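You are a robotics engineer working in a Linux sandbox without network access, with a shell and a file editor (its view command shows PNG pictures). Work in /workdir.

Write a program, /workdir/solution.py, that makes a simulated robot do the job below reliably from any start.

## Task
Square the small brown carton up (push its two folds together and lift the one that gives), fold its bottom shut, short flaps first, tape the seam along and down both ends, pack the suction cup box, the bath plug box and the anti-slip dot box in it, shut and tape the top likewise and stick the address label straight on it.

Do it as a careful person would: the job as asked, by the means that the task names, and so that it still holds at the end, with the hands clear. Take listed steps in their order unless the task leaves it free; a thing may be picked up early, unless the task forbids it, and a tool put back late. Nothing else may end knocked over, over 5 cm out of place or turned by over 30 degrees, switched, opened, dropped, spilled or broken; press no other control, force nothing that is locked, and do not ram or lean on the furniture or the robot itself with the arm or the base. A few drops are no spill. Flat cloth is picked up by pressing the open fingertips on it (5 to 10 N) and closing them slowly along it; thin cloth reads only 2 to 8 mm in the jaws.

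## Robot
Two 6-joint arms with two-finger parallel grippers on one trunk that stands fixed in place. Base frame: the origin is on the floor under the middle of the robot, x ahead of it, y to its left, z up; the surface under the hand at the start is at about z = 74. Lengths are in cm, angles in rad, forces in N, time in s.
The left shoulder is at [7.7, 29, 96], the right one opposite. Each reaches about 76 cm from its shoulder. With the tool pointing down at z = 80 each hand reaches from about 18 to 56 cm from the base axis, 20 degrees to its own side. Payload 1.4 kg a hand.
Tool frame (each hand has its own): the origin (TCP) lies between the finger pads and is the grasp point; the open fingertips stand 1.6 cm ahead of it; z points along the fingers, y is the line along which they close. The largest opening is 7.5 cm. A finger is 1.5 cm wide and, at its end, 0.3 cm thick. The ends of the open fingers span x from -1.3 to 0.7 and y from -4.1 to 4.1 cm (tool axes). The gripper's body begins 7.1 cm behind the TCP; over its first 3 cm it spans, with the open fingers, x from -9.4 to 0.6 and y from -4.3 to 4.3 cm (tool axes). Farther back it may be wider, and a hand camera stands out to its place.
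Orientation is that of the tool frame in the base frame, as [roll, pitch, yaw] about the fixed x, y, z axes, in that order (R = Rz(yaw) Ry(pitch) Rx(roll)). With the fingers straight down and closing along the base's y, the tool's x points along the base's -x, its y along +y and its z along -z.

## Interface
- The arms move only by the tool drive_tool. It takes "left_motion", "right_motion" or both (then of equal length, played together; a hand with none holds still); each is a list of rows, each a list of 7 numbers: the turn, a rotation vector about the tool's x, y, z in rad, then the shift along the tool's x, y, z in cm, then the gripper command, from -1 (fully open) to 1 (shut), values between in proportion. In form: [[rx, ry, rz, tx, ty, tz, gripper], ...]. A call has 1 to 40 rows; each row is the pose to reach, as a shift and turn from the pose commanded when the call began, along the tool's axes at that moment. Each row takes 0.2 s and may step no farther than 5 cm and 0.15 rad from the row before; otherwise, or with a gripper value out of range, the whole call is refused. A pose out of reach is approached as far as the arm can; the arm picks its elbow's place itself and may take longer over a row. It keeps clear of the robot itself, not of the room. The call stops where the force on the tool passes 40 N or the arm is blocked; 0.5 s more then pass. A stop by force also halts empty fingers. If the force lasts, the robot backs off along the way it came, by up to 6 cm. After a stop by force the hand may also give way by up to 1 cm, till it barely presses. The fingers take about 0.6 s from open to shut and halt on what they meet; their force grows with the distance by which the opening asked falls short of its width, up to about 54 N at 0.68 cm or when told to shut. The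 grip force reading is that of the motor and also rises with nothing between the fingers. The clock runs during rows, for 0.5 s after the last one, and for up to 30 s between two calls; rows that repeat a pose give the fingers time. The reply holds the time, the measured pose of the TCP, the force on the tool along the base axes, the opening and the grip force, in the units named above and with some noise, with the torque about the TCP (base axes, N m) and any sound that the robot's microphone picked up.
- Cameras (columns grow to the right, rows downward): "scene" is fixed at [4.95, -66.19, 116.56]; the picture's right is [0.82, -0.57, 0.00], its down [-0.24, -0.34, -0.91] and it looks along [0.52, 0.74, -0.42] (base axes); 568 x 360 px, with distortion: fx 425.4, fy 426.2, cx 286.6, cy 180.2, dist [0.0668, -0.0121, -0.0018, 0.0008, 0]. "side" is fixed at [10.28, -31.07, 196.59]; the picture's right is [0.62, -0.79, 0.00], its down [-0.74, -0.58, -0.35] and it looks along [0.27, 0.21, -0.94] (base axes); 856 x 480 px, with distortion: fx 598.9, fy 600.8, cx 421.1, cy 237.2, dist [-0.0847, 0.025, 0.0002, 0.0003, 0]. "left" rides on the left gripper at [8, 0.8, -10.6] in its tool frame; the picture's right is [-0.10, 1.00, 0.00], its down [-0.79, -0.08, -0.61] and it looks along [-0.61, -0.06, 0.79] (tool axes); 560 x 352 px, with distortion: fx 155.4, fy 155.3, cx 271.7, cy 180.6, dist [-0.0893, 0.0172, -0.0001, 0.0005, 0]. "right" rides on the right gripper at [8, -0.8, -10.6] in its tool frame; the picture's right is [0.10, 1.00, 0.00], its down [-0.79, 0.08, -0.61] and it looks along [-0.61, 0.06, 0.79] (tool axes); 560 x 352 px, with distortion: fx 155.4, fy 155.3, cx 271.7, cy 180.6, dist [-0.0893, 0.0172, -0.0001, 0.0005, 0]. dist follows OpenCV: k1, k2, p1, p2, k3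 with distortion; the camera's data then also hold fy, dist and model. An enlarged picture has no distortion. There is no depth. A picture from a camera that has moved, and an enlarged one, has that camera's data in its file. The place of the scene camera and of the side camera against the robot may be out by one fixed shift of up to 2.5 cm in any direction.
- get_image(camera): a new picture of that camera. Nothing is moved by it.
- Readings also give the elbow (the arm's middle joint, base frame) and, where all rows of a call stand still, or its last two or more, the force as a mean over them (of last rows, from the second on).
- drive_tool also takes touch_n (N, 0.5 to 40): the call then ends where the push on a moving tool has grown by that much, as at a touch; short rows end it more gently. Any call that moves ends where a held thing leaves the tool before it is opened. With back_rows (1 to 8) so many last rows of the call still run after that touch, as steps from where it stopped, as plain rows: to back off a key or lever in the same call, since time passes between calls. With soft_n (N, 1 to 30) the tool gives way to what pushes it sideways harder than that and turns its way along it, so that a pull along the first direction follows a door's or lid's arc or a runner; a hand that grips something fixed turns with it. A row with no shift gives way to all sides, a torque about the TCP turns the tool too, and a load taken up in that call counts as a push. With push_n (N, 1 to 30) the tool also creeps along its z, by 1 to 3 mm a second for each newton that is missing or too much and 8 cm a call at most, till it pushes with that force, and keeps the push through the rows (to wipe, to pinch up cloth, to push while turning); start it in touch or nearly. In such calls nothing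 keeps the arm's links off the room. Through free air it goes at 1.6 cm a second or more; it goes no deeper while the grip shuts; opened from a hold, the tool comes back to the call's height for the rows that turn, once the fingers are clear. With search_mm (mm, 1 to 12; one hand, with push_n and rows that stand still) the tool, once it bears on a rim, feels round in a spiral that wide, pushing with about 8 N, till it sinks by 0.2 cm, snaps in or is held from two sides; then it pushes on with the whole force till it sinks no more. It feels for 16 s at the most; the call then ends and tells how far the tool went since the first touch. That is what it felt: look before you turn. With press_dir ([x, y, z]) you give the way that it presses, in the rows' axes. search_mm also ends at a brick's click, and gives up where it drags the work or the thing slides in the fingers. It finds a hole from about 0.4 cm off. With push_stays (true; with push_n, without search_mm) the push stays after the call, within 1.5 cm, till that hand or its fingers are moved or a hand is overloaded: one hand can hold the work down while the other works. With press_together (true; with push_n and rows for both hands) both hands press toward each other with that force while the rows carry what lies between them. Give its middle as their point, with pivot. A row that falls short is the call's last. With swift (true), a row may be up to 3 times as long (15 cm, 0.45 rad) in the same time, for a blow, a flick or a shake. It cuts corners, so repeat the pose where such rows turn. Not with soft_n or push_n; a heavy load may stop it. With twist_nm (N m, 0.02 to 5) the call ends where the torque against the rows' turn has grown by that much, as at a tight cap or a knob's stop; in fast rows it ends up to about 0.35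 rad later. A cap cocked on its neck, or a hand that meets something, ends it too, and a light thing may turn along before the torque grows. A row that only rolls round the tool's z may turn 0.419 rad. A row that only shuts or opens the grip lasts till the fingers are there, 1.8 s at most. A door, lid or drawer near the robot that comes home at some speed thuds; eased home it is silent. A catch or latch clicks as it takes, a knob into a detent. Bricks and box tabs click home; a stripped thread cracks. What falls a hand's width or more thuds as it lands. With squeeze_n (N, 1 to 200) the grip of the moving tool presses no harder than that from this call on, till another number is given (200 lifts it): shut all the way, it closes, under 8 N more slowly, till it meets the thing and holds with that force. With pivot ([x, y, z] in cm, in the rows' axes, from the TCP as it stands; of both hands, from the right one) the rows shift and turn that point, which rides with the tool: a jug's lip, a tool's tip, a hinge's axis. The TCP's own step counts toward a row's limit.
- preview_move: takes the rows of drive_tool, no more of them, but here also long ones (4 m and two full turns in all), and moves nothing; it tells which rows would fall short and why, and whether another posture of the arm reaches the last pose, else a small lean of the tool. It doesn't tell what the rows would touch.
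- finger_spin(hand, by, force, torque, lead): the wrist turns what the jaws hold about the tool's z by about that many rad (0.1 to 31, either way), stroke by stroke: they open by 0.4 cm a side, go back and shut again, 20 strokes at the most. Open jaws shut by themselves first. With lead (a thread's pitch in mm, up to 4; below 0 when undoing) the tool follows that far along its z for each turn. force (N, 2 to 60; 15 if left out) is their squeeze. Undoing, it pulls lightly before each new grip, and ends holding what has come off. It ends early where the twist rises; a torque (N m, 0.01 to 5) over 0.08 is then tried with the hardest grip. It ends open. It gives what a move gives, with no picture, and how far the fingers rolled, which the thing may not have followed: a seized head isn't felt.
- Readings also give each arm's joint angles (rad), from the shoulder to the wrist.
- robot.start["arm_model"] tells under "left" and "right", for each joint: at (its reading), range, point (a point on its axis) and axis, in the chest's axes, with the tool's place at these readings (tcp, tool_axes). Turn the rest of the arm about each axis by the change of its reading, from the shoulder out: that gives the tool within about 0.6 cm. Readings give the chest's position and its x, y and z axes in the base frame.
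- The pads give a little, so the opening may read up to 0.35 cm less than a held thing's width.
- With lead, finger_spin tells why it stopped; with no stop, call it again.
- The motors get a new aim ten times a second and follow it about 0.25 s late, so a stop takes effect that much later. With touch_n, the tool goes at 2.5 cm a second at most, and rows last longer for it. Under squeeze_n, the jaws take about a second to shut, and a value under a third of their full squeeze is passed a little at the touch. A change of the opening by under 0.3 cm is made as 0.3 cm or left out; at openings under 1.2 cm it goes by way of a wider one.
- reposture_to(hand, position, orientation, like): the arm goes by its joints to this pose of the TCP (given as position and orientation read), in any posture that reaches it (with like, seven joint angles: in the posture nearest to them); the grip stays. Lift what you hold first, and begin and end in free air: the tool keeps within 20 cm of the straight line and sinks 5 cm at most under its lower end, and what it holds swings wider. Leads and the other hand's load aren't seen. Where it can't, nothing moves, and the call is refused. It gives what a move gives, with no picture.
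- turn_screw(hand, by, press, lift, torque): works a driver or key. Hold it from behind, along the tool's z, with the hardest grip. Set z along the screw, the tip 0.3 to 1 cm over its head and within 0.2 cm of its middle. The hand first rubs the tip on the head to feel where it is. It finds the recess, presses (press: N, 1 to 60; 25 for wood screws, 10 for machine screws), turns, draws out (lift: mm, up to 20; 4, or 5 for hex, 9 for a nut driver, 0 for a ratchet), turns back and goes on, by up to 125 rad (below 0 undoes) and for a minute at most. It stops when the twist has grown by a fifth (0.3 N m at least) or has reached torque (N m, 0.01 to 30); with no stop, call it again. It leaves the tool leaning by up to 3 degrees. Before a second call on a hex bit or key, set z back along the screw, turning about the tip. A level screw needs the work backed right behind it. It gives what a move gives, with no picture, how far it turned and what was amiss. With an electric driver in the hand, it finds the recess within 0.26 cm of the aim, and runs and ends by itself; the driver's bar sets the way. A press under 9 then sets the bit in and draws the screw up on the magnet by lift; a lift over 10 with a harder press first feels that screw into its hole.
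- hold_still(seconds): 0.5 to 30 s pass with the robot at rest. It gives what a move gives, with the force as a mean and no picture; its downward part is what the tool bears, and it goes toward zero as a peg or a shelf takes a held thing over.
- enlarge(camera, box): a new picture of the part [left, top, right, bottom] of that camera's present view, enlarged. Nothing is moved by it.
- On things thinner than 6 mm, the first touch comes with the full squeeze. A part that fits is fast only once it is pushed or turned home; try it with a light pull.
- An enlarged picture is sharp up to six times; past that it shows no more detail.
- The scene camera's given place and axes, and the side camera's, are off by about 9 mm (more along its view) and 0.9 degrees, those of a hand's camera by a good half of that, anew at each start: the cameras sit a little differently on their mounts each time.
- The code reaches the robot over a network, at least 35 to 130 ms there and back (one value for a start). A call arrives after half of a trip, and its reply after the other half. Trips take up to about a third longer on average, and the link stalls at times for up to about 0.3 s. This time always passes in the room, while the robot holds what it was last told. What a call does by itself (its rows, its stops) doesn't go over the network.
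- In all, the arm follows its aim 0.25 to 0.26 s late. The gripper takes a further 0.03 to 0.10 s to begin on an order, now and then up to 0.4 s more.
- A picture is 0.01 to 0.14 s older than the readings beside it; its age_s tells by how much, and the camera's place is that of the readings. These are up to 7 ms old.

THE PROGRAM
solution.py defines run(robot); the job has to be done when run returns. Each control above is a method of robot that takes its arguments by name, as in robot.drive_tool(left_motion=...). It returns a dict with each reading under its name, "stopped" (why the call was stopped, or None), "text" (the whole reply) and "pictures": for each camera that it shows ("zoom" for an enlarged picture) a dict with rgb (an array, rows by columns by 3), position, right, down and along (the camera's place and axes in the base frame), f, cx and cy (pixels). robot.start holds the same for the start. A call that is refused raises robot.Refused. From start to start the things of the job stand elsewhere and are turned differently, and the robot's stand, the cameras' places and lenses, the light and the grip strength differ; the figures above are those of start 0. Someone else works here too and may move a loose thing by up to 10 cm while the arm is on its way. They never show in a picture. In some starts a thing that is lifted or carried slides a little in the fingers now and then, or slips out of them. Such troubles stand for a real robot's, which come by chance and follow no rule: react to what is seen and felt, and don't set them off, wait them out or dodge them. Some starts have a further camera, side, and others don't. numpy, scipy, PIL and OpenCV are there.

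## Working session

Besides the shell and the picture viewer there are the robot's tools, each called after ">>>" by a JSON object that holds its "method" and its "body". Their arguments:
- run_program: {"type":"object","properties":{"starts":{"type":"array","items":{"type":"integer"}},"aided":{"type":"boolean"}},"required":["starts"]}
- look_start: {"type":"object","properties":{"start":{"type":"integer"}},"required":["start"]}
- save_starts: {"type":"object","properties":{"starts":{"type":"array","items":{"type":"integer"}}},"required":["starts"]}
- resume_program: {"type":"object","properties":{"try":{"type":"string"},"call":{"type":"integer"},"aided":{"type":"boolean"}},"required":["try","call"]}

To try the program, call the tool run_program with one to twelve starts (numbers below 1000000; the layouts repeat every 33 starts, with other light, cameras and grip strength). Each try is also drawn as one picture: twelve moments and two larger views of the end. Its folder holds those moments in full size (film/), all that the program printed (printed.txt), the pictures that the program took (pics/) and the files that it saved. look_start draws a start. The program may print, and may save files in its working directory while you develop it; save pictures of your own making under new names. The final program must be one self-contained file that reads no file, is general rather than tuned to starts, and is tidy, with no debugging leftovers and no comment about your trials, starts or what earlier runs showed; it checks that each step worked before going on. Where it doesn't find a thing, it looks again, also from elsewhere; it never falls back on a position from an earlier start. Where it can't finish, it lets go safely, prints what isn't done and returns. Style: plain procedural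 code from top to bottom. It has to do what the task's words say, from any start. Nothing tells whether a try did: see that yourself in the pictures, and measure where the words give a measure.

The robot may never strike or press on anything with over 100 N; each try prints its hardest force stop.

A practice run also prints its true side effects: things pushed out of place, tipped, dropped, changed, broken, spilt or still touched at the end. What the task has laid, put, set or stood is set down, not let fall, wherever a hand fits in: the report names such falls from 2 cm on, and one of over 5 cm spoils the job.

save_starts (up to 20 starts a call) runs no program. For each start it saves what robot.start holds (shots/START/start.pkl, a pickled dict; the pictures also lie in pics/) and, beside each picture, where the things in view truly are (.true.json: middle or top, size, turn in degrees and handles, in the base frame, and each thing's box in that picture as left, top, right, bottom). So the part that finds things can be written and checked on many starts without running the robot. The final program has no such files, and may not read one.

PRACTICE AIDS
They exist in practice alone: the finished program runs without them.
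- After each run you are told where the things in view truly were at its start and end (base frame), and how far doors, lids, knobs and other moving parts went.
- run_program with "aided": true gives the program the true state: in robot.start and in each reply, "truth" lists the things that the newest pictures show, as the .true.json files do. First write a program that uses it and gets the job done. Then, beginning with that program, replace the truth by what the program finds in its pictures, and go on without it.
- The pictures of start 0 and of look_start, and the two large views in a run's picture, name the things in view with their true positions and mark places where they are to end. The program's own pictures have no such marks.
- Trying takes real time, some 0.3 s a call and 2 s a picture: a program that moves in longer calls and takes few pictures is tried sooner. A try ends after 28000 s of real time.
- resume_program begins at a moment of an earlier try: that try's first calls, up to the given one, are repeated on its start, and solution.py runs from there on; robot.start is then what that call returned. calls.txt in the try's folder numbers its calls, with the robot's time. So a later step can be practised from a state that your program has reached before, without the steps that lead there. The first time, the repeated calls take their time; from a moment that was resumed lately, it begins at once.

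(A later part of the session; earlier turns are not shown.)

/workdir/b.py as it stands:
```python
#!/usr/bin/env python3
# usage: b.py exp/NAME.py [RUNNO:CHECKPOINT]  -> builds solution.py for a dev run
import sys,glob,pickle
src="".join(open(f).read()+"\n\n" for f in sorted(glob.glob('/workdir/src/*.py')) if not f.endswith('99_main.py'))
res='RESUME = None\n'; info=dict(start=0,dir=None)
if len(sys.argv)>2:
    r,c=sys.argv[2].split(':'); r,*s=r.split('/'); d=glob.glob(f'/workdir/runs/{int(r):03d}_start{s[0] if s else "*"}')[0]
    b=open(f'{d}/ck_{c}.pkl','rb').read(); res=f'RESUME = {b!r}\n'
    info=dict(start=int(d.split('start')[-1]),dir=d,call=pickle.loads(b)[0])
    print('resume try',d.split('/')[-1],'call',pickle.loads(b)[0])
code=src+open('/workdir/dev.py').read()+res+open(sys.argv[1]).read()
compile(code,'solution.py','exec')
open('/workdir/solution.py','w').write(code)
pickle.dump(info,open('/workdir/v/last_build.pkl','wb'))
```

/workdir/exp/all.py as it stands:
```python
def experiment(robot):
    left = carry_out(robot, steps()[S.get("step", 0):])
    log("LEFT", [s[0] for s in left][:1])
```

```bash
cd /workdir && export OMP_NUM_THREADS=1 && ./b.py exp/all.py && cat src/10_carton.py src/20_clear.py
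```

```text
# ---------------------------------------------------------------- the things on the table
# A thing is a set of coloured blocks (pose, half sizes, colour) that depends on a few numbers, first of all x, y and turn.

TABLE = 74.0


def sin(degrees):
    return math.sin(math.radians(degrees))


def cos(degrees):
    return math.cos(math.radians(degrees))


def yaw_of(v):
    return math.degrees(math.atan2(v[1], v[0]))


def block(T, size, kind=""):
    return T, np.asarray(size, float) / 2, kind


def ring(T, inner, outer, height, kind):
    """A twelve-sided stand-in for a ring."""
    middle = frame(None, ((inner + 0.99 * outer) / 2, 0, 0))
    return [block(T @ frame(turn(UP, a)) @ middle, (0.99 * outer - inner, 0.53 * outer, height), kind) for a in range(0, 360, 30)]


def on_table(numbers, height=0.0):
    return frame(turn(UP, numbers[2]), (numbers[0], numbers[1], TABLE + height))


def add_thing(name, shape, numbers):
    S["things"][name] = dict(shape=shape, numbers=np.array(numbers, float))


def numbers_of(name):
    return S["things"][name]["numbers"]


def parts_of(name, numbers=None):
    return S["things"][name]["shape"](numbers_of(name) if numbers is None else numbers)


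GOODS = {"suction cup box": ("blue", (10, 5.2, 3.6)), "bath plug box": ("yellow", (7.5, 5.5, 3)), "anti-slip dot box": ("green", (13, 4.5, 2.6))}


def goods_shape(name):
    kind, size = GOODS[name]
    return lambda numbers: [block(on_table(numbers, size[2] / 2), size, kind)]


# The carton's frame: origin in the middle of the tube, z toward the end that is worked on next, x toward the long wall
# that is the far one when it stands. Its numbers: x, y, turn, the angle of its corners, those of the upper flaps and its tilt.

LONG, WIDE, HIGH, FLAP, CARD = 22.0, 15.0, 10.1, 7.6, 0.35
FAR, NEAR, LEFT, RIGHT = SIDES = range(4)
STANDING, LYING, UPSIDE_DOWN = 0, -90, -180
PLACE, THETA, FLAPS, LONG_FLAPS, SHORT_FLAPS, TILT = slice(3), 3, slice(4, 8), slice(4, 6), slice(6, 8), 8


def wall(side, theta):
    """Middle of a wall, its direction round the tube, its outward normal, half its length and half its height."""
    across, sign = vec(sin(theta), -cos(theta), 0), 1 if side in (FAR, LEFT) else -1
    if side in (FAR, NEAR):
        normal = vec(sign, 0, 0)
        return sign * across * WIDE / 2 + normal * CARD / 2, vec(0, 1, 0), normal, LONG / 2, HIGH / 2
    normal = sign * vec(cos(theta), sin(theta), 0)
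    return vec(0, sign * LONG / 2, 0) + normal * CARD / 2, across, normal, WIDE / 2, HIGH / 2 - CARD


def flap(side, theta, angle, end=1):
    """Middle of a flap's hinge, the hinge's direction, the flap's direction, its outward normal and half its width."""
    middle, along, normal, half, high = wall(side, theta)
    out = UP * end
    return middle + out * high, along, out * cos(angle) - normal * sin(angle), normal * cos(angle) + out * sin(angle), half - 0.45


def carton_blocks(C, theta, angles=(0, 0, 0, 0), without=None):
    blocks = []
    for side in SIDES:
        middle, along, normal, half, high = wall(side, theta)
        blocks.append(block(C @ frame(np.column_stack([along, normal, cross(along, normal)]), middle), (2 * (half + CARD), CARD, 2 * high), "card"))
        for end, angle in [(-1, S["lower flaps"])] + [(1, angles[side])] * (side != without):
            hinge, along, out, normal, half = flap(side, theta, angle, end)
            blocks.append(block(C @ frame(np.column_stack([along, out, cross(along, out)]), hinge + out * FLAP / 2), (2 * half, FLAP, CARD), "card"))
    return blocks


def carton_corners(theta):
    low = HIGH / 2 + (CARD / 2 if S["lower flaps"] else FLAP)
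    return np.array([(x * (WIDE / 2 * sin(theta) + CARD), y * (LONG / 2 + CARD) - x * WIDE / 2 * cos(theta), z)
                     for x in (-1, 1) for y in (-1, 1) for z in (-low, HIGH / 2 + FLAP)])


def resting(place, tilt, theta, hover=0.0):
    """The carton's frame with its lowest corner on the table."""
    R = turn(UP, place[2]) @ turn((0, 1, 0), tilt)
    return frame(R, (place[0], place[1], TABLE + hover - (carton_corners(theta) @ R[2]).min()))


def bulk(C, theta):
    """One block round the carton."""
    corners = carton_corners(theta)
    return block(C @ frame(None, corners.mean(axis=0)), np.ptp(corners, axis=0))


def carton_shape(numbers):
    return carton_blocks(resting(numbers, numbers[TILT], numbers[THETA]), numbers[THETA], numbers[FLAPS])


def carton():
    """The carton's frame and the angle of its corners."""
    numbers = numbers_of("carton")
    return resting(numbers, numbers[TILT], numbers[THETA]), numbers[THETA]


def carton_but(which, values):
    """The carton's numbers with some of them changed."""
    numbers = numbers_of("carton").copy()
    numbers[which] = values
    return numbers
# ---------------------------------------------------------------- keeping clear
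# A hand and its arm are a set of balls (x, y, z, radius); the things of the room are blocks (pose, half sizes).

FINGER_BALLS = np.repeat([  # y is counted outward from the pad
    (-0.4, 0.1, 1.35, 0.25), (0.35, 0.1, 1.35, 0.25), (0.2, 0.3, -1.0, 0.4), (-2.0, 0.25, -0.5, 0.4),
    (-3.7, 0.45, -2.6, 0.5), (-0.1, 0.7, -3.3, 0.7), (-5.5, 0.7, -4.0, 0.7), (-8.5, 0.9, -5.3, 0.9),
    (-0.5, 1.1, -5.4, 1.1), (-3.5, 1.1, -5.2, 1.1)], 2, axis=0)
FINGER_SIDES = np.tile((1, -1), len(FINGER_BALLS) // 2)
BODY_BALLS = np.array([(x, y, -8.5, 2.0) for x in (-1.3, -4.4, -7.5) for y in (-2.4, 0, 2.4)]
                      + [(-4.4, 0, z, 3.1) for z in (-11.5, -14, -16.5, -19)]
                      + [(0.5, 0, -11.7, 1.0), (3, 0, -11.7, 1.0), (5.5, 0, -11.7, 1.0), (8.4, 0, -11.4, 2.3)])
LINK_BALLS = np.array([(0, 0, 0.5, 0.5, 0, 3.6), (0, 0, 0.4, 0.2, 0.4, 3.0)]  # shares of the arm's five points, and radius
                      + [(0, 0, 0, 0.6, 0.4, 3.1), (0, 0, 0, 0.3, 0.7, 3.1), (0, 0, -0.2, 0.33, 0.87, 1.6)]
                      + [(0, 1 - t, t, 0, 0, 4.0) for t in np.linspace(0, 1, 7)] + [(t, 1 - t, 0, 0, 0, 4.2) for t in (0.2, 0.38)])
TIPS, FINGERS = 8, len(FINGER_BALLS)  # so many of a hand's first balls are its fingertips and its fingers
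ROBOT_BLOCKS = [(frame(None, (0, 0, 70)), vec(15.5, 42, 20)), (frame(None, (-8, 0, 110)), vec(5, 5, 40)), (frame(None, (-4, 0, 160)), vec(12, 13, 20)),
                (frame(None, (6, 30, 95)), vec(6.5, 5.5, 6.5)), (frame(None, (6, -30, 95)), vec(6.5, 5.5, 6.5))]


def packed(blocks):
    return np.array([b[0][:3, :3] for b in blocks]), np.array([b[0][:3, 3] for b in blocks]), np.array([b[1] for b in blocks])


def room(*left_out):
    """All that a hand must keep clear of, but for the named things; blocks without a colour stand in for a thing of many parts."""
    things = [parts_of(name) for name in S["things"] if name not in left_out]
    return packed(ROBOT_BLOCKS + [part for parts in things for part in [part for part in parts if not part[2]] or parts])


def fixtures(*left_out):
    """The room without the things that can be moved out of the way."""
    return room("carton", *GOODS, *left_out)


def cubes(B):
    """Blocks round those balls that are near the table."""
    return [block(frame(None, ball[:3]), [2 * ball[3]] * 3) for ball in B if ball[2] - ball[3] < TABLE + 5]


def balls_at(hand, q, gap, load=None):
    T, points = arm_chain(hand, q)
    own = np.vstack([FINGER_BALLS, BODY_BALLS] + ([] if load is None else [load]))
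    own[:FINGERS, 1] = (own[:FINGERS, 1] + gap / 2) * FINGER_SIDES
    own[:, :3] = at(T, own[:, :3])
    return np.vstack([own, np.column_stack([LINK_BALLS[:, :5] @ np.array(points), LINK_BALLS[:, 5]])])


def balls(hand, T, gap=0.0, load=None):
    """Balls of a hand, its load and its arm in the base frame."""
    return balls_at(hand, reached(hand, T), gap, load)


def distances(B, blocks):
    """Distance of each ball from the nearest of the packed blocks."""
    R, p, half = blocks
    d = np.abs(R.transpose(0, 2, 1) @ (B[:, :3].T - p[:, :, None])) - half[:, :, None]
    return (np.sqrt((np.maximum(d, 0) ** 2).sum(axis=1)) + np.minimum(d.max(axis=1), 0)).min(axis=0) - B[:, 3]


def between(A, B):
    """Least distance between two sets of balls."""
    return float((np.linalg.norm(A[:, None, :3] - B[None, :, :3], axis=2) - A[:, None, 3] - B[None, :, 3]).min())


def margin(hand, T, far, near=None, gap=0.0, touching=TIPS, load=None):
    """Room to spare at a pose in cm, where 0.1 rad to a joint's limit counts as 1 cm. The first balls may touch `near`."""
    spare = 10 * slack(hand, T)
    if spare < 0:
        return spare - 2
    B = balls(hand, T, gap, load)
    spare = min(spare, distances(B, far).min())
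    return spare if near is None else min(spare, distances(B[touching:], near).min())


def leanings(most, rolls=range(0, 360, 30)):
    """Orientations of a tool that points down, leaning by up to `most` degrees."""
    found = []
    for lean in range(0, most + 1, 15):
        for way in range(0, 360, 30 if lean else 360):
            tilt = turn((cos(way), sin(way), 0), lean)
            found += [tilt @ tool((0, 0, 0), -UP, (cos(roll), sin(roll), 0))[:3, :3] for roll in rolls]
    return found


def tip_at(point, R, local=TIP):
    return frame(R, point - R @ local)


def other(hand):
    return HANDS[1 - HANDS.index(hand)]


def standing(hand):
    """Balls of a hand where it is now."""
    return balls(hand, S["pose"][hand], S["gap"][hand], S["load"].get(hand))


def spare_room(B, blocks, partner):
    """Distance of each ball from the blocks and from the other arm's balls."""
    apart_from = (np.linalg.norm(B[:, None, :3] - partner[None, :, :3], axis=2) - partner[:, 3]).min(axis=1) - B[:, 3] - 1
    return np.minimum(distances(B, blocks), apart_from)


def free_way(hand, a, b, ends, gap, blocks, wanted):
    """Whether the straight way between two sets of joint angles keeps clear; less is asked near the tight `ends`."""
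    load, partner = S["load"].get(hand), standing(other(hand))
    marks = [(B, spare_room(B, blocks, partner)) for B in (balls_at(hand, q, gap, load) for q in ends)]
    count = int(np.abs((b - a) * vec(50, 50, 40, 25, 20, 12)).sum() / 2.0) + 1
    for i in sorted(range(1, count + 1), key=lambda i: -(i & -i)):
        B = balls_at(hand, a + (b - a) * i / count, gap, load)
        need = np.min([had - 0.3 + wanted / 20 * np.linalg.norm(B[:, :3] - M[:, :3], axis=1) for M, had in marks], axis=0)
        if (spare_room(B, blocks, partner) < np.minimum(need, wanted)).any():
            return False
    return True


def within_limits(q, spare=0.02):
    return np.clip(q, JOINT_LOW + spare, JOINT_HIGH - spare)


def route(hand, start, goal, gap, blocks, wanted):
    """Joint angles on a free way from one pose to another, if there is one: straight, or else from two random trees."""
    ends = [within_limits(reached(hand, T)) for T in (start, goal)]
    if free_way(hand, *ends, ends, gap, blocks, wanted):
        return ends
    dice = np.random.default_rng(0)
    trees = [[(q, None)] for q in ends]
    low, high = within_limits(vec(-1.6, -0.6, 0.6, -9, -1.3, -9), 0.08), within_limits(vec(1.6, 1.5, 2.7, 9, 1.3, 9), 0.08)
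    for step in range(1200):
        tree, facing = trees[step % 2], trees[1 - step % 2]
        aim = dice.uniform(low, high) if step % 3 == 0 else np.clip(tree[dice.integers(len(tree))][0] + dice.normal(0, 0.3, 6), low, high)
        node = min(tree, key=lambda n: np.abs(n[0] - aim).sum())
        q = node[0] + (aim - node[0]) * min(1.0, dice.uniform(0.1, 0.5) / (np.abs(aim - node[0]).max() + 1e-9))
        if not free_way(hand, node[0], q, ends, gap, blocks, wanted):
            continue
        tree.append((q, node))
        meeting = min(facing, key=lambda n: np.abs(n[0] - q).sum())
        if free_way(hand, q, meeting[0], ends, gap, blocks, wanted):
            halves = [[], []]
            for half, node in zip(halves, (tree[-1], meeting)):
                while node:
                    half.append(node[0])
                    node = node[1]
            way = halves[step % 2][::-1] + halves[1 - step % 2]
            kept = [0]
            while kept[-1] < len(way) - 1:
                i = kept[-1]
                kept.append(next(j for j in range(len(way) - 1, i, -1) if j == i + 1 or free_way(hand, way[i], way[j], ends, gap, blocks, wanted)))
            return [way[i] for i in kept]
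    return None


def withdraw(robot, hand):
    """Take a hand a short way off from what it is near, with its fingers as they are."""
    blocks, partner, gap = room(), standing(other(hand)), S["gap"][hand]
    start = within_limits(reached(hand, S["pose"][hand]))
    steps = np.random.default_rng(0).normal(0, 1, (1000, 6)) * np.linspace(0, 0.3, 1000)[:, None] * vec(0.5, 0.7, 1, 1, 0.6, 0.3)

    def worth(q):
        B = balls_at(hand, q, gap, S["load"].get(hand))
        return min(3.0, spare_room(B, blocks, partner).min()) + B[0, 2] / 20 - np.abs((q - start) * vec(3, 2, 1.5, 1, 1.5, 1)).sum() / 2

    goal = next((q for q in sorted(within_limits(start + steps), key=worth, reverse=True) if free_way(hand, start, q, [start], gap, blocks, 1.5)), start)
    relaxed = S["aim"][hand] if hand in S["held"] else S["pose"][hand]
    drive(robot, {hand: line(S["aim"][hand], relaxed) + joint_path(hand, relaxed, arm_chain(hand, goal)[0], 2.0, 0.1)})


def travel(robot, hand, goal, grip=None, left_out=(), cm=4.0, rad=0.14):
    """Take a hand to a pose through free air."""
    gap = S["gap"][hand] if grip is None else max(S["gap"][hand], (1 - grip) * 3.75)
    way = route(hand, S["aim"][hand], goal, gap, room(*left_out), 2.5) or route(hand, S["aim"][hand], goal, gap, room(*left_out), 0.8)
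    if not way:
        raise Failed("the %s hand finds no free way" % hand)
    poses = [S["aim"][hand]] + [arm_chain(hand, q)[0] for q in way[1:]]
    path = [T for A, B in zip(poses, poses[1:]) for T in joint_path(hand, A, B, cm, rad)]
    reply = drive(robot, {hand: path}, None if grip is None else {hand: grip})
    if apart(S["aim"][hand], poses[-1])[0] > 3.5:
        raise Failed("the %s hand was stopped on its way" % hand)
    return reply


def park(robot, hand, keep_from):
    """Take a hand out of the way of some balls."""
    side, blocks, load = np.sign(ARM_BASE[hand][1]), room(), S["load"].get(hand)
    poses = [tool((x, side * y, z), -UP, (-1, 0, 0)) for z in (99, 104) for y in (33, 27, 40) for x in (30, 25, 20)]
    poses = [T for T in poses if slack(hand, T) > 0.1]
    travel(robot, hand, max(poses, key=lambda T: min(3.0, distances(balls(hand, T, 7.5, load), blocks).min()) + min(15, between(balls(hand, T, 7.5, load), keep_from)) / 5))


def make_way(robot, hand, *poses):
    """Park the other hand if it stands near where this one is to go."""
    B = np.vstack([balls(hand, T, 7.5, S["load"].get(hand)) for T in poses])
    if between(B, standing(other(hand))) < 9:
        park(robot, other(hand), B)


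def travel_both(robot, goals, grips):
    order = sorted(HANDS, key=lambda hand: -between(balls(hand, goals[hand], 7.5), standing(other(hand))))
    make_way(robot, order[0], goals[order[0]])
    for hand in order:
        travel(robot, hand, goals[hand], grips[hand])
```

```bash
cd /workdir && cat src/37_hold.py src/38_square.py
```

```text
# ---------------------------------------------------------------- picking up and setting down
# A grip is the tool's pose in the frame of a thing's foot.


def handling(name):
    """A thing's width between the fingers, the squeeze for it, its weight and its outline as balls in the frame of its foot."""
    if name == "gun":
        return HANDLE_WIDE, 200, GUN_WEIGHT, GUN_BALLS
    long, wide, high = GOODS[name][1]
    return wide, 12, 0.4, np.array([(x * (long - high) / 2, y * (wide - high) / 2, high / 2, 0.6 * high) for x in (-1, -0.5, 0, 0.5, 1) for y in (-1, 1)])


def outline(name, F):
    B = handling(name)[3]
    return np.column_stack([at(F, B[:, :3]), B[:, 3]])


def opening(name):
    return min(7.5, handling(name)[0] + 4)


def grip_room(hand, name, place, grip, far):
    """The room to spare for taking a thing from a place or setting it down there."""
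    T = on_table(place) @ grip
    if slack(hand, T) < 0:
        return -9.0
    return min(2.0, *[margin(hand, pose, far, None, opening(name)) for pose in (shifted(T, UP), shifted(T, -T[:3, 2] * 5), shifted(T, UP * 5))])


def carrying(hand, F, force=(0, 0, 0), point=(0, 0, 0)):
    """The pose to command so that a held thing's foot stands at F and a point of it pushes with a force."""
    T, lift = F @ grip_of(hand), UP * handling(S["held"][hand]["name"])[2]
    return bearing(hand, T, force + lift, at(inv(T) @ F, point), cross(F[:3, :3] @ (CENTRE_OF_WEIGHT - point), lift) / 100)


def take(robot, hand, name, grip):
    """Pick a thing up."""
    (width, squeeze, _, _), T = handling(name), on_table(numbers_of(name)) @ grip
    make_way(robot, hand, T)
    travel(robot, hand, shifted(T, -T[:3, 2] * 5), gap_command(opening(name)))
    confirm(robot, name)
    F = on_table(numbers_of(name))
    move(robot, hand, F @ grip @ frame(None, (0, 0, -4)))
    settle(robot, hand, F @ grip)
    set_grip(robot, hand, SHUT, 6, squeeze_n=squeeze)
    state(robot, "gripped", [hand])  #DEV
    if abs(S["gap"][hand] - width) > 0.8:
        set_grip(robot, hand, gap_command(opening(name)), squeeze_n=200)
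        raise Failed("the fingers missed the %s" % name)
    grip = frame(grip[:3, :3], at(inv(F), S["pose"][hand][:3, 3]) * vec(1, 0, 1) + grip[:3, 3] * vec(0, 1, 0))
    S["held"][hand] = dict(S["things"].pop(name), name=name, grip=grip)
    S["load"][hand] = outline(name, inv(grip))
    move(robot, hand, carrying(hand, F), carrying(hand, shifted(F, UP * 4)))


def lost(hand):
    return S["gap"][hand] < handling(S["held"][hand]["name"])[0] - 1


def grip_of(hand):
    if lost(hand):
        raise Failed("the %s slipped from the fingers" % S["held"][hand]["name"])
    return S["held"][hand]["grip"]


def see_grip(robot, hand):
    """See how a held thing sits in the fingers."""
    held, load = S["held"][hand], S["load"].pop(hand)
    views = [snapshot(robot, camera) for camera in S["cameras"] if camera != other(hand)]
    views = [dict(view, hidden=arms_in(view)) for view in views]
    S["load"][hand] = load
    T, parts = S["pose"][hand], [(inv(grip_of(hand)) @ inv(on_table(np.zeros(3))) @ P, half, kind) for P, half, kind in held["shape"](np.zeros(3))]
    best_fit(views, "in hand", lambda numbers: [(T @ nudge(numbers) @ P, half, kind) for P, half, kind in parts], [(0, np.zeros(6))], (0.7, 4, 0.7, 0.7, 0.05, 0.7))
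    keep_look(robot, "in hand", views, hand)  #DEV
    seen = S["things"].pop("in hand")
    if seen["share"] > 0.4:
        held["grip"] = held["grip"] @ inv(nudge(seen["numbers"]))


def release(robot, hand, gap):
    """Open the fingers; what they held counts as lying on the table under them."""
    held = S["held"].pop(hand)
    F = S["pose"][hand] @ inv(held["grip"])
    add_thing(held["name"], held["shape"], (*F[:2, 3], yaw_of(F[:3, 0])))
    del S["load"][hand]
    set_grip(robot, hand, gap_command(gap), squeeze_n=200)


def set_down(robot, hand, place):
    make_way(robot, hand, on_table(place) @ grip_of(hand))
    travel(robot, hand, carrying(hand, on_table(place, 4)))
    move(robot, hand, carrying(hand, on_table(place, 0.5)), on_table(place) @ grip_of(hand), cm=1.2)
    release(robot, hand, opening(S["held"][hand]["name"]))
    move(robot, hand, S["aim"][hand] @ frame(None, (0, 0, -5)))


def shift(robot, name, grips, places):
    """Move a thing to the best of some places, which come with a liking each; grips come with a hand and a liking each."""
    far, best = room(name), (-9.0,)
    places = sorted(places, key=lambda pair: -pair[1])[:400]
    for hand, grip, bonus in sorted(grips, key=lambda option: -option[2]):
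        start = grip_room(hand, name, numbers_of(name), grip, far)
        for place, liking in places:
            if start > 0 and start + liking + bonus > best[0]:
                spare = min(start, grip_room(hand, name, place, grip, far))
                if spare > 0 and spare + liking + bonus > best[0]:
                    best = spare + liking + bonus, hand, grip, place
                    S["dev"] = "spare %.1f bonus %.1f" % (spare, bonus)  #DEV
    if len(best) == 1:
        raise Failed("the %s is out of reach" % name)
    _, hand, grip, place = best
    log("! shift", name, hand, S["dev"], numbers_of(name).round(), place.round())  #DEV
    take(robot, hand, name, grip)
    set_down(robot, hand, place)
    look(robot, name)


def box_grip(name, sign, along, lean, tilt):
    """Tool pose across a box."""
    height = GOODS[name][1][2] - 0.2 - abs(lean) / 90
    return frame(turn((1, 0, 0), tilt), (sign * along, 0, height)) @ tool((0, 0, 0), (sign * sin(lean), 0, -cos(lean)), (sign, 0, 0))


def pass_box(robot, name, liking):
    """Move a box to the free place that a function likes best; where that gives nothing, the box must not lie."""
    far, places = room(name, "table"), []
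    for x, y in product(range(14, 66, 3), range(-58, 60, 3)):
        for place in [vec(x, y, yaw) for yaw in range(0, 180, 30) if over_table((x, y, 0)) > 4.5]:
            worth = distances(outline(name, on_table(place)), far).min() > 2 and liking(place)
            places += [(place + (0, 0, half_turn), worth) for half_turn in (0, 180) if worth]
    keys = product(HANDS, (1, -1), (0, 15, -15, 30, -30, -45, -60), (0, 15, -15, 25, -25))
    shift(robot, name, [(hand, box_grip(name, sign, 0, lean, tilt), -abs(lean) / 60 - abs(tilt) / 12) for hand, sign, lean, tilt in keys], places)


def clear_away(robot, blocks):
    """Move the boxes out of some blocks."""
    zone = packed(blocks)

    def clearance(name, place):
        return distances(outline(name, on_table(place)), zone).min()

    def liking(name, place):
        return clearance(name, place) > 2.5 and 5 + min(clearance(name, place), 8) / 8 - np.hypot(*(place - numbers_of(name))[:2]) / 25

    for name in sorted((name for name in GOODS if name in S["things"]), key=lambda name: -clearance(name, numbers_of(name))):
        if clearance(name, numbers_of(name)) < 1:
            look(robot, name)
            pass_box(robot, name, lambda place: liking(name, place))
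# ---------------------------------------------------------------- squaring up
# The floor frame lies under the middle of the lying carton's lower wall, with y toward the left fold.

WING = vec(-3.8, 0, -2.1)  # a point on the fingers' slanting edge


def floor_frame(place, theta):
    return on_table(place) @ frame(None, (0, WIDE / 2 * cos(theta), 0))


def on_fold(F, hold, y, z, lean):
    """The shut fingers with their flat side toward a fold."""
    sign, slant = hold
    return F @ tool((-1, y, z), (sin(slant), sin(lean) * cos(slant), -cos(lean) * cos(slant)), (sign, 0, 0), TIP)


def hook(F, hold, theta, off=(0, 0, 0)):
    """The right fingers' slanting edge on the carton's upper right corner."""
    lean, slant = np.interp(theta, (50, 80, 100), (20, 0, -12)), hold[1]
    corner = vec(0, -LONG / 2 - CARD - WIDE * cos(theta), 0.6 + WIDE * sin(theta))
    return F @ tool(corner + off, (sin(slant), sin(lean) * cos(slant), -cos(lean) * cos(slant)), (0, -1, 0), WING)


def squaring_poses(work, hand, F, hold):
    """The poses that bound what a hand does in one of the works of squaring up."""
    push = F[:3, 1] * 25
    if hand == "left" and work == "bend":
        return [on_fold(F, hold, y, z, -50) for y, z in ((11.4, 0), (20, 4), (28, 6))]
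    if hand == "left":
        return [on_fold(F, hold, 13, 5, -35), on_fold(F, hold, 12, 0, -45), bearing(hand, on_fold(F, hold, 12, 0, -35), -push)]
    if work == "bend":
        return [hook(F, hold, 45, (0, -3, 0)), hook(F, hold, 70, (0, -1.5, 1)), hook(F, hold, 100), hook(F, hold, 140)]
    return [on_fold(F, hold, -28, 0, 0), bearing(hand, on_fold(F, hold, -26, 0, 0), push), on_fold(F, hold, -9, 14, 0), on_fold(F, hold, -24, 9, 0)]


def plan_squaring(work, F):
    """The room to spare for a work and the best hold of each hand."""
    far, found = fixtures("table"), {}
    for hand in HANDS:
        liked, best = 17 * (work == "bend" and hand == "right"), (-99.0,)
        for hold in sorted(product((-1, 1), range(-30, 41, 5)), key=lambda hold: abs(hold[1] - liked)):
            if 1.5 - abs(hold[1] - liked) / 50 > best[0]:
                spare = min(1.5, *[margin(hand, T, far) for T in squaring_poses(work, hand, F, hold)])
                best = max(best, (spare - abs(hold[1] - liked) / 50, spare, hold))
        found[hand] = best
    return min(spare for _, spare, _ in found.values()), {hand: hold for hand, (_, _, hold) in found.items()}


def squaring_place():
    """The nearest place where the flat carton can well be squared and stood up."""
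    here, others, next_places, best = numbers_of("carton")[PLACE], fixtures("table"), work_places([closing_room]), (-99.0,)
    for off in sorted(product(range(-15, 10, 3), range(-12, 28, 3), range(-30, 31, 10)), key=lambda off: np.linalg.norm(off / vec(1, 1, 3))):
        place, cost = here + off, np.linalg.norm(off / vec(1, 1, 3)) / 25 + 0.45 * any(off)
        F = floor_frame(place, 2)
        tests = (lambda: min(over_table(at(F, ((0, 13, 0), (0, -28, 0)))).min() - 6, over_table(place) - 9) / 2,
                 lambda: carton_clearance(resting(place, LYING, 2), 2, others) + 0.5 * (1 + (not any(off))), lambda: plan_squaring("lift", F)[0],
                 lambda: plan_squaring("bend", F)[0], lambda: pinch_room(resting((*F[:2, 3], place[2]), LYING, 90), next_places) - 0.4)
        spare = 1.2
        for test in tests:
            if spare - cost > best[0]:
                spare = min(spare, test())
        if spare - cost > best[0]:
            best = spare - cost, place
            S["dev"] = spare  #DEV
    log("! squaring place", here.round(), best[1].round(), float(S["dev"]))  #DEV
    return best[1]


def drag_carton(robot, place):
    """Press the fingertips of both hands on the flat carton and slide it to a place."""
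    here, far, presses, above = numbers_of("carton")[PLACE].copy(), fixtures("table"), {}, 3.5 + WIDE * sin(carton()[1])

    def pressing(press, t, height=0.0):
        return tip_at(at(on_table(here + (place - here) * t, height), press[0]), press[1])

    for hand in HANDS:
        options = [((x, y * np.sign(ARM_BASE[hand][1]), 1.2), R) for x in (0, -8, 8) for y in (13, 8) for R in leanings(45)]
        presses[hand] = max(options, key=lambda press: min(1.5, *[margin(hand, pressing(press, t), far) for t in (0, 1)]) - press[1][2, 2] + abs(press[0][1]) / 10 - abs(press[0][0]) / 40)
    log("! drag", *[np.r_[p[0][:2], p[1][:, 2].round(1)] for p in presses.values()])  #DEV
    clear_away(robot, [bulk(resting(here + (place - here) * t, LYING, 2), 2) for t in (0.3, 0.65, 1)])
    travel_both(robot, {hand: pressing(presses[hand], 0, above) for hand in HANDS}, dict.fromkeys(HANDS, SHUT))
    confirm(robot, "carton")
    paths = []
    for hand, press in presses.items():
        pull = 3 * unit(pressing(press, 1, 1e-6)[:3, 3] - pressing(press, 0)[:3, 3])
        paths.append([pressing(press, 0)] + [bearing(hand, pressing(press, t), pull * (t > 0) - UP * 9) for t in np.linspace(0, 1.1, 12)] + [pressing(press, 1.1, above)])
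    move_both(robot, *paths, cm=1.2)
    unmoved, numbers_of("carton")[PLACE] = numbers_of("carton").copy(), place
    look(robot, "carton", [unmoved])


def lift_fold(robot):
    """Push the flat carton's folds together and lift the right one as it gives."""
    F = floor_frame(numbers_of("carton"), carton()[1])
    spare, holds = plan_squaring("lift", F)
    log("! lifting", float(spare), holds)  #DEV
    if spare < -0.5:
        raise Failed("the carton's folds are out of reach")
    clear_away(robot, cubes(balls("left", on_fold(F, holds["left"], 13, 0, -35))))
    travel_both(robot, {"left": on_fold(F, holds["left"], 13, 5, -35), "right": on_fold(F, holds["right"], -28, 5, 0)}, dict.fromkeys(HANDS, SHUT))
    confirm(robot, "carton")
    F = floor_frame(numbers_of("carton"), carton()[1]) @ frame(None, (0, 0.8, 0))

    def pushing(theta, force, left=-35, right=0):
        """The left fingers stand on the table as a stop."""
        y, z = -LONG / 2 - WIDE * cos(theta), WIDE * sin(theta)
        _, inward, up = force * unit((0, LONG + WIDE * cos(theta), z))
        return (bearing("left", on_fold(F, holds["left"], LONG / 2 + 0.4, 0, left), F[:3, 1] * (2.5 - inward) - UP * 4.7),
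                bearing("right", on_fold(F, holds["right"], y - 0.7, max(0, z - 1.2), right), F[:3, 1] * inward - UP * (up if theta else 2)))

    def push(*keys):
        """Gives the distance between the fingertips."""
        if move_both(robot, *zip(*[pushing(*key) for key in keys]), cm=0.8, rad=0.04)["stopped"]:
            raise Failed("the hands were stopped on the folds")
        carton_state(robot, "push %s span %.2f" % (keys[-1][:2], np.linalg.norm(at(S["pose"]["left"], TIP) - at(S["pose"]["right"], TIP))))  #DEV
        return np.linalg.norm(at(S["pose"]["left"], TIP) - at(S["pose"]["right"], TIP))

    move_both(robot, [on_fold(F, holds["left"], 11.6, 0.5, -35), pushing(0, 2.5)[0]], [on_fold(F, holds["right"], -28.5, z, 0) for z in (0.5, -0.5)], cm=1.5)
    flat = push((0, 3), (0, 3), (0, 8), (12, 10)) + WIDE * (1 - cos(carton()[1]))
    for left in (-35, -42, -30) if flat > LONG + WIDE - 1.5 else ():
        push((12, 25, left, -12), (13, 25, left, 3), (18, 25, left, -8))
        if push((24, 17), (30, 13), (36, 10)) < flat - 0.6:
            push((45, 9, -45), (60, 7, -45), (75, 6, -45), (90, 5, -45), (100, 5, -45))
            wait(robot, 3)
            push((85, 1, -45), (70, 0, -45), (55, -1, -45), (45, -3, -45))
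            break
        push((12, 10))
    else:
        move_both(robot, [on_fold(F, holds["left"], 13, 2, -35)], [on_fold(F, holds["right"], -28.5, 1, 0)], cm=1.0)
    unopened = numbers_of("carton").copy()
    numbers_of("carton")[[0, 1, THETA]] = *at(F, (0, -WIDE / 2 * cos(47), 0))[:2], 47
    look(robot, "carton", [unopened])


def bend_over(robot):
    """Push the opened carton well past square, so that it springs back to about square."""
    theta = carton()[1]
    F = floor_frame(numbers_of("carton"), theta)
    spare, holds = plan_squaring("bend", F)
    left, right = holds["left"], holds["right"]
    log("! bend", float(spare), left, right)  #DEV

    def push(*angles):
        forces = [F[:3, 1] * np.interp(a, (50, 95, 110), (1, 2.5, 1)) - UP * np.interp(a, (50, 85, 100, 120, 150), (0, 1, 7, 6, 4)) for a in angles]
        move(robot, "right", *[bearing("right", hook(F, right, a), force, WING) for a, force in zip(angles, forces)], cm=0.9)
        carton_state(robot, "hook %d" % angles[-1])  #DEV

    travel(robot, "left", on_fold(F, left, 13, 1, -50), SHUT)
    travel(robot, "right", hook(F, right, theta, (0, -3, 2)), SHUT)
    stop = bearing("left", on_fold(F, left, 11.4, 0, -50), -F[:3, 1] - UP * 3)
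    move_both(robot, [on_fold(F, left, 11.8, 0.2, -50), stop], [hook(F, right, theta, (0, -3, 0)), hook(F, right, theta)], cm=1)
    push(*np.linspace(theta, 102, 10))
    move(robot, "left", on_fold(F, left, 20, 4, -50), on_fold(F, left, 28, 6, -50))
    push(*range(106, 143, 4))
    wait(robot, 2)
    move(robot, "right", *[hook(F, right, a, vec(0, -1.5, 1) * min(1, (140 - a) / 60)) for a in range(140, 69, -5)], cm=0.9)
    numbers_of("carton")[[0, 1, THETA]] = *F[:2, 3], 86
    look(robot, "carton", [carton_but(THETA, 60)])


def square_up(robot):
    look(robot, "carton")
    for _ in range(3 if carton()[1] < 30 else 0):
        place = squaring_place()
        if np.allclose(place, numbers_of("carton")[PLACE]):
            break
        drag_carton(robot, place)
    if carton()[1] < 30:
        lift_fold(robot)
    for _ in range(2):
        if 30 <= carton()[1] < 80:
            bend_over(robot)
    if abs(carton()[1] - 90) > 16:
        raise Failed("the carton does not stay square")
```

```bash
cd /workdir && cat src/40_fold.py src/50_turn.py
```

```text
# ---------------------------------------------------------------- folding the flaps

PUSH_RADIUS, PALM_RADIUS = 6.2, 4.9  # a fingertip bears on a short and on a long flap this far from its hinge


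def on_flap(C, theta, side, angle, along=0.0, off=0.3):
    """A point on a flap's outer face and the way to push it shut."""
    hinge, axis, out, normal, _ = flap(side, theta, angle)
    radius = np.interp(angle, (40, 90, 130), (PUSH_RADIUS, 5.0, 5.9))
    return at(C, hinge + out * radius + normal * off + axis * along), -C[:3, :3] @ normal


def sides_for(C, theta, sides):
    """Which hand takes which of two opposite flaps."""
    return dict(zip(HANDS, sorted(sides, key=lambda side: -at(C, wall(side, theta)[0]) @ vec(0.2, 1, 0))))


def push_flaps(robot, pose, angles, force):
    """Fold two flaps toward each other; `pose` gives a hand's pose, its touching point and the way to push at an angle."""
    forces = dict.fromkeys(HANDS, force)
    for angle in angles:
        for _ in range(3):
            wanted = {hand: pose(hand, angle) for hand in HANDS}
            share = np.interp(angle, (0, 30, 90), (0, 0.7, 1))
            move_both(robot, *[[bearing(hand, T, way * forces[hand] * share, point)] for hand, (T, point, way) in wanted.items()], cm=1.2)
            lags = {hand: (at(T, point) - at(S["pose"][hand], point)) @ way for hand, (T, point, way) in wanted.items()}
            forces = {hand: float(np.clip(forces[hand] + 2.0 * lags[hand], 2.0, 16.0)) for hand in HANDS}
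            flap_state(robot, angle, lags, forces)  #DEV
            if sum(lags.values()) < 1.6:
                break


def short_flap_pose(C, theta, side, hold, angle, off=0.3):
    """The open hand folds a short flap with its inner finger; the outer one ends outside the wall."""
    along, sign, splay, lean_high, lean_low = hold
    point, way = on_flap(C, theta, side, angle, along, off)
    _, axis, normal, _, _ = wall(side, theta)
    axis, normal = C[:3, :3] @ axis, C[:3, :3] @ normal
    lean = np.interp(angle, (45, 120), (lean_high, lean_low))
    z = -UP * cos(lean) - sign * axis * sin(lean) - normal * sin(splay)
    T = tool(point, z, cross(normal, z) * np.sign(cross(normal, z) @ axis) * sign)
    finger = vec(0, -3.9 * np.sign(T[:3, 1] @ normal), 1.6)
    return tip_at(point, T[:3, :3], finger), finger, way


def plan_short_flaps(C, theta):
    """The hold of each hand with the most room to spare, and that room."""
    who, far, best = sides_for(C, theta, (LEFT, RIGHT)), fixtures(), (-9.0, None)
    angles = (0, 45, 90, 130)
    near = [packed(carton_blocks(C, theta, (0, 0, a, a))) for a in angles]
    for along in (-3.5, 3.5):
        found = {}
        for hand, side in who.items():
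            options = []
            for sign in (1, -1):
                for splay in (0, 12):
                    def spare(lean, keys):
                        return min(margin(hand, short_flap_pose(C, theta, side, (along, sign, splay, lean, lean), angles[k], 2.5 if k == 0 else 0.8)[0],
                                          far, near[k], 7.5, FINGERS) for k in keys)
                    high = max((min(spare(lean, (0, 1)), 1.5) - abs(lean) / 100, lean) for lean in range(-40, 41, 10))
                    low = max((min(spare(lean, (2, 3)), 1.5) - abs(lean) / 100, lean) for lean in range(-20, 21, 5))
                    options.append((min(high[0], low[0]) - splay / 100, (along, sign, splay, high[1], low[1])))
            found[hand] = max(options)
        worth = min(worth for worth, _ in found.values())
        if worth > best[0]:
            best = worth, {hand: hold for hand, (_, hold) in found.items()}
    return best


def fold_short_flaps(robot):
    """Fold both short flaps in and squeeze each against its wall, so that they stay down."""
    who = sides_for(*carton(), (LEFT, RIGHT))
    worth, holds = plan_short_flaps(*carton())
    log("! short", float(worth), *holds.values())  #DEV

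    def pose(hand, angle, off=0.3):
        return short_flap_pose(*carton(), who[hand], holds[hand], angle, off)

    travel_both(robot, {hand: pose(hand, 0, 2.5)[0] for hand in HANDS}, dict.fromkeys(HANDS, OPEN))
    confirm(robot, "carton")
    push_flaps(robot, pose, (15, 30, 45, 60, 75, 90, 110, 130), 6.0)
    pressed = {hand: bearing(hand, pose(hand, 130)[0], -UP * 3) for hand in HANDS}
    drive(robot, {hand: line(S["aim"][hand], pressed[hand], least=8) for hand in HANDS}, dict.fromkeys(HANDS, gap_command(2.3 if S["lower flaps"] else 1.7)), squeeze_n=30)
    wait(robot, 4)
    carton_state(robot, "pinched"); state(robot)  #DEV
    drive(robot, {hand: [pose(hand, 130)[0]] * 3 for hand in HANDS}, dict.fromkeys(HANDS, OPEN), squeeze_n=200)
    move_both(robot, *[[pose(hand, angle)[0] for angle in (110, 90, 70, 50)] for hand in HANDS], cm=1.5)
    numbers_of("carton")[SHORT_FLAPS] = 92
    look(robot, "carton", [carton_but(SHORT_FLAPS, angles) for angles in ((20, 20), (92, 20), (20, 92))])
    if numbers_of("carton")[SHORT_FLAPS].min() < 65:
        raise Failed("the short flaps do not stay down")


def palm_pose(C, theta, side, hold, angle, off=0.3):
    """The open hand leans away from a flap: its upper fingertip folds the flap, its lower one comes to rest on the wall."""
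    sign, splay, lean = hold
    hinge, axis, out, face, _ = flap(side, theta, angle)
    axis, normal = C[:3, :3] @ axis, C[:3, :3] @ wall(side, theta)[2]
    y = sign * (normal * cos(splay) - UP * sin(splay))
    z = -(UP * cos(splay) + normal * sin(splay)) * cos(lean) + axis * sin(lean)
    finger = vec(0, -sign * (palm_gap(splay) + 0.3) / 2, 1.6)
    return tool(at(C, hinge + out * PALM_RADIUS + face * off), z, cross(y, z), finger), finger, -C[:3, :3] @ face


def palm_gap(splay):
    return min(7.5, PALM_RADIUS / cos(splay) - 0.3)


def plan_long_flaps(C, theta):
    """The hold of each hand with the most room to spare, and that room."""
    who, far, found = sides_for(C, theta, (FAR, NEAR)), fixtures(), {}
    stages = [(angle, off, packed(carton_blocks(C, theta, (angle, angle, 90, 90)))) for angle, off in ((0, 2.8), (45, 0.3), (90, 0))]
    for hand, side in who.items():
        options = []
        for hold in product((1, -1), (30, 35, 40, 45, 50), range(-60, 61, 10)):
            spare = min(margin(hand, palm_pose(C, theta, side, hold, angle, off)[0], far, near, palm_gap(hold[1])) for angle, off, near in stages)
            if spare > -1:
                T, finger, _ = palm_pose(C, theta, side, hold, 90)
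                spare = min(spare, margin(hand, bearing(hand, T, -UP * 10, finger), far, None, 7.5) - 0.5)
            options.append((min(spare, 1.5) - abs(hold[2]) / 150 + (hold[1] - 50) / 30, hold))
        found[hand] = max(options)
    return min(worth for worth, _ in found.values()), {hand: hold for hand, (_, hold) in found.items()}


def fold_long_flaps(robot):
    """Crease both long flaps shut; they spring half open again."""
    who = sides_for(*carton(), (FAR, NEAR))
    worth, holds = plan_long_flaps(*carton())
    log("! long", float(worth), *holds.values())  #DEV

    def pose(hand, angle, off=0.3):
        return palm_pose(*carton(), who[hand], holds[hand], angle, off)

    travel_both(robot, {hand: pose(hand, 0, 2.8)[0] for hand in HANDS}, {hand: gap_command(palm_gap(holds[hand][1])) for hand in HANDS})
    confirm(robot, "carton")
    push_flaps(robot, pose, (10, 22, 35, 48, 60, 72, 84, 94, 96), 7.0)
    wait(robot, 3)
    carton_state(robot, "pressed")  #DEV
    move_both(robot, *[[pose(hand, *step)[0] for step in ((90, 0.3), (65, 0.6), (35, 1), (0, 1))] for hand in HANDS], cm=1.0)
    numbers_of("carton")[LONG_FLAPS] = 50
    look(robot, "carton", [carton_but(LONG_FLAPS, angles) for angles in ((45, 10), (10, 45))])
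    if numbers_of("carton")[LONG_FLAPS].min() < 33:
        raise Failed("the long flaps do not stay half shut")
# ---------------------------------------------------------------- turning the carton
# A place is x, y and turn; places to choose from come with a liking each.

PROPPED = -126  # tilted so far, the carton leans on the left fingers by its own weight


def carried(C, theta, place, t):
    """The carton at the share t of its way from C to standing at a place."""
    lying = C[2, 2] < 0.5
    x, y = C[:2, 3] + (place[:2] - C[:2, 3]) * np.interp(t, (0.05, 0.75), (0, 1))
    yaw = np.interp(t, (0.1, 0.85), (wrap(yaw_of(C[:3, 1]) - 90), place[2]))
    hover = np.interp(t, (0, 0.15, 0.9, 1), (0, 1.8, 1.8, -0.2) if lying else (0, 0.4, 0.4, 0))
    return resting((x, y, yaw), np.interp(t, (0.05, 0.9), (LYING * lying, STANDING)), theta, hover)


def carton_clearance(C, theta, others):
    """How far the carton's outline stays from other things."""
    corners = at(C, carton_corners(theta))
    points = np.vstack([np.linspace(corners[i], corners[j], 9) for i, j in EDGES])
    return distances(np.column_stack([points, np.zeros(len(points))]), others).min()


def flap_grip(C, theta, grip, bend, bent=True, back=0.0):
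    """Tool pose that pinches a flap which is bent outward by `bend`, or is about to be."""
    side, along, slant, sign = grip
    hinge, axis, out, normal, _ = flap(side, theta, -bend)
    z = axis * sin(slant) - out * cos(slant)
    return C @ tool(hinge + axis * along + (out if bent else UP) * 5.8 - z * back, z, cross(sign * normal, z))


def plan_pinch(C, theta, places):
    """The worth, hand, grip, bend and place of the best way to carry the carton by a flap to one of some places, or else toward them."""
    far, others, best, lying = fixtures(), fixtures("table"), (-9.0,), C[2, 2] < 0.5
    here = vec(*C[:2, 3], wrap(yaw_of(C[:3, 1]) - 90))
    halfway = [here + off for off in product((0, -5, 5), (0, -7, 7), (0, -20, 20)) if over_table(C[:3, 3] + (*off[:2], 0)) > 7]
    halfway = [(place, -0.3 - np.linalg.norm((place - places[0][0]) / vec(1, 1, 4)) / 30) for place in halfway]
    near = {side: carton_blocks(np.eye(4), theta, without=side) for side in (FAR, NEAR)}
    stops = [(place, min(2.0, min(carton_clearance(B, theta, others) for B in frames) + 0.5), liking, frames) for place, liking in places + halfway
             for frames in [[carried(C, theta, place, t) for t in (1, 0.9, 0.7, 0.45, 0.25)]]]

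    def spare(hand, B, grip, gap, *bending):
        return margin(hand, flap_grip(B, theta, grip, *bending), far, packed([(B @ T, half) for T, half, _ in near[grip[0]]]), gap, 0)

    for hand, *grip in product(HANDS, (FAR,) if lying else (FAR, NEAR), (0, -3.5, 3.5), (0, -15, 15, -30, 30, -45, 45), (1, -1)):
        for bend in (15, 25, 35, 45) if lying else (0,):
            worth = min(2.0, spare(hand, C, grip, 6.0, bend, False), spare(hand, C, grip, 6.0, bend, False, 4) + 0.5, spare(hand, C, grip, 0.4, bend))
            if worth > 0.6:
                break
        for place, clearance, liking, frames in stops:
            least, bonus = min(worth, clearance), liking - bend / 40 - (grip[2] / 55) ** 2
            for B in frames:
                if least >= 0.3 and least + bonus > best[0]:
                    least = min(least, spare(hand, B, grip, 0.4, 0))
            if least >= 0.3 and least + bonus > best[0]:
                best = least + bonus, hand, grip, bend, place
    return best


def pinch_room(C, places):
    """How well the carton could be carried on from C."""
    return plan_pinch(C, 90, [(place, 0) for place, _ in places[:6]])[0] + 1.2 if places else -9.0


def carry_by_flap(robot, places):
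    """Take the carton by a flap and stand it at one of some places."""
    if not places:
        raise Failed("there is no place for the carton")
    plan = plan_pinch(*carton(), places)
    if len(plan) == 1:
        raise Failed("no flap to carry the carton by is in reach")
    _, hand, grip, bend, place = plan
    log("! pinch %.1f" % plan[0], *plan[1:])  #DEV
    clear_away(robot, [bulk(carried(*carton(), place, t), carton()[1]) for t in (0.25, 0.45, 0.7, 1)])
    make_way(robot, hand, *[flap_grip(carried(*carton(), place, t), carton()[1], grip, 0) for t in (0.25, 0.7, 1)])
    travel(robot, hand, flap_grip(*carton(), grip, bend, False, 4), gap_command(6))
    confirm(robot, "carton")
    (C, theta), unmoved = carton(), numbers_of("carton").copy()
    move(robot, hand, flap_grip(C, theta, grip, bend, False))
    drive(robot, {hand: line(S["aim"][hand], flap_grip(C, theta, grip, bend), least=5)}, {hand: SHUT})
    state(robot, "pinched", [hand])  #DEV
    if S["gap"][hand] > 0.12:
        poses = [flap_grip(carried(C, theta, place, t), theta, grip, bend * max(0, 1 - 4 * t)) for t in np.linspace(0.05, 1, 20)]
        move(robot, hand, *[bearing(hand, T, UP) for T in poses], cm=2, rad=0.1)
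        state(robot, "set", [hand]); carton_state(robot)  #DEV
    set_grip(robot, hand, gap_command(2.0))
    set_grip(robot, hand, gap_command(6.0))
    numbers_of("carton")[[0, 1, 2, TILT]] = *place, STANDING
    look(robot, "carton", [unmoved], free=())
    withdraw(robot, hand)
    look(robot, "carton", [unmoved])


def toppled(place, t):
    """The carton at the share t of its way from upside down to propped at a place; at 2 it lies."""
    numbers = numbers_of("carton")
    return resting(numbers[PLACE] + (place - numbers[PLACE]) * min(1.0, 2 * t), np.interp(t, (0.4, 1, 2), (UPSIDE_DOWN, PROPPED, LYING)), numbers[THETA])


def wall_touch(hand, hold, place, t, off=0.0):
    """The shut fingers in the middle of a hand's long wall, and the way to push."""
    C, sign = toppled(place, t), -1 if hand == "left" else 1
    swing, lean = np.add(hold[1], np.subtract(hold[2], hold[1]) * min(1.0, 2 * t))
    level = sign * cross(C[:3, 1], UP) * cos(swing) - C[:3, 1] * sin(swing)
    return tool(at(C, (sign * (WIDE / 2 + CARD + 0.3 + off), 0, 0)), level * cos(lean) - UP * sin(lean), hold[0] * cross(level, UP), TIP), -sign * C[:3, 0]


def letting_down(hold, place):
    """The left hand's poses as it lowers the carton's edge and slides out from under it."""
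    T, push = wall_touch("left", hold, place, 1)
    low = shifted(T, UP * (TABLE + 1.0 - at(T, TIP)[2]))
    return low, shifted(low, -unit(push * vec(1, 1, 0)) * 7)


def plan_toppling(places, next_places):
    """The worth, holds and place of the best way to lay the carton down between both hands, from where it can go on to the next places."""
    theta, far, others, best = carton()[1], fixtures(), fixtures("table"), (-9.0,)
    for place, liking in sorted(places, key=lambda pair: -pair[1]):
        worth, holds = min(1.5, min(carton_clearance(toppled(place, t), theta, others) for t in (0.25, 0.5, 1, 2))), {}
        if worth + liking <= best[0] or worth <= 0:
            continue
        near = {t: packed(carton_blocks(toppled(place, t), theta)) for t in (0, 0.25, 0.5, 1)}
        for hand in HANDS:
            def spare(hold, *stops):
                return min(margin(hand, wall_touch(hand, hold, place, t, off)[0], far, near[t], 0.0, FINGERS) for t, off in stops)

            options = [(-9.0, None)]
            for sign in (1, -1) if worth > 0 and worth + liking > best[0] else ():
                firsts = sorted((min(2.0, spare((sign, aim, aim), (0, 3), (0, 0))) - abs(aim[0]) / 200, aim) for aim in product(range(-60, 61, 20), (15, 30, 45, 60)))
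                for last in product((0, 20, -20, 40), (35, 42) if hand == "left" else (30, 45, 60)):
                    least = spare((sign, last, last), (0.5, 0), (1, 0), (1, 3 * (hand == "right")))
                    if hand == "left":
                        least = min([least] + [margin(hand, T, far) + 0.8 for T in letting_down((sign, last, last), place)])
                    options += [(min(start, least, spare((sign, first, last), (0.25, 0))) - abs(last[0]) / 100, (sign, first, last)) for start, first in firsts[-3:] if least > 0]
            worth, holds[hand] = min(worth, max(options)[0]), max(options)[1]
        for turn_off in (0, 8):
            if worth > 0 and worth + liking > best[0]:
                worth = min(worth, pinch_room(toppled(place + (0, 0, turn_off), 2), next_places) + 0.5)
        if worth > 0 and worth + liking > best[0]:
            best = worth + liking, holds, place
    return best


def topple_carton(robot, next_places):
    """Tip the carton over between both hands and let it down on the left fingers, so that it lies on a long wall."""
    here = numbers_of("carton")[PLACE]
    places = [vec(here[0] + x, here[1] + y, yaw) for x, y, yaw in product(range(-9, 7, 3), range(-10, 16, 5), range(15, 91, 15))]
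    plan = plan_toppling([(place, -abs(place[2] - 55) / 70 - np.hypot(*(place - here)[:2]) / 25) for place in places if over_table(place) > 9], next_places)
    if len(plan) == 1:
        raise Failed("no way to turn the carton over is in reach")
    _, holds, place = plan
    log("! topple %.1f" % plan[0], *holds.values(), place.round())  #DEV

    def guide(steps, **options):
        touches = {hand: [(wall_touch(hand, holds[hand], place, t), force) for t, force in steps] for hand in HANDS}
        move_both(robot, *[[bearing(hand, T, push * force) for (T, push), force in touches[hand]] for hand in HANDS], **options)
        carton_state(robot, "guide %.2f" % steps[-1][0])  #DEV

    clear_away(robot, [bulk(toppled(place, t), carton()[1]) for t in (0.25, 0.5, 1, 2)] + [cube for T in letting_down(holds["left"], place) for cube in cubes(balls("left", T))])
    travel_both(robot, {hand: wall_touch(hand, holds[hand], place, 0, 3)[0] for hand in HANDS}, dict.fromkeys(HANDS, SHUT))
    confirm(robot, "carton")
    guide([(0, 0), (0, 5)], cm=1)
    guide([(t, 5) for t in np.linspace(0.05, 0.5, 10)], cm=1.5, rad=0.08)
    guide([(t, 5) for t in np.linspace(0.55, 1, 10)] + [(1, 0)], cm=1.2, rad=0.08)
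    move(robot, "right", wall_touch("right", holds["right"], place, 1, 4)[0])
    move(robot, "left", *letting_down(holds["left"], place), cm=0.7)
    numbers_of("carton")[[0, 1, 2, TILT]] = *place, LYING
    look(robot, "carton", [carton_but(TILT, UPSIDE_DOWN)])
```

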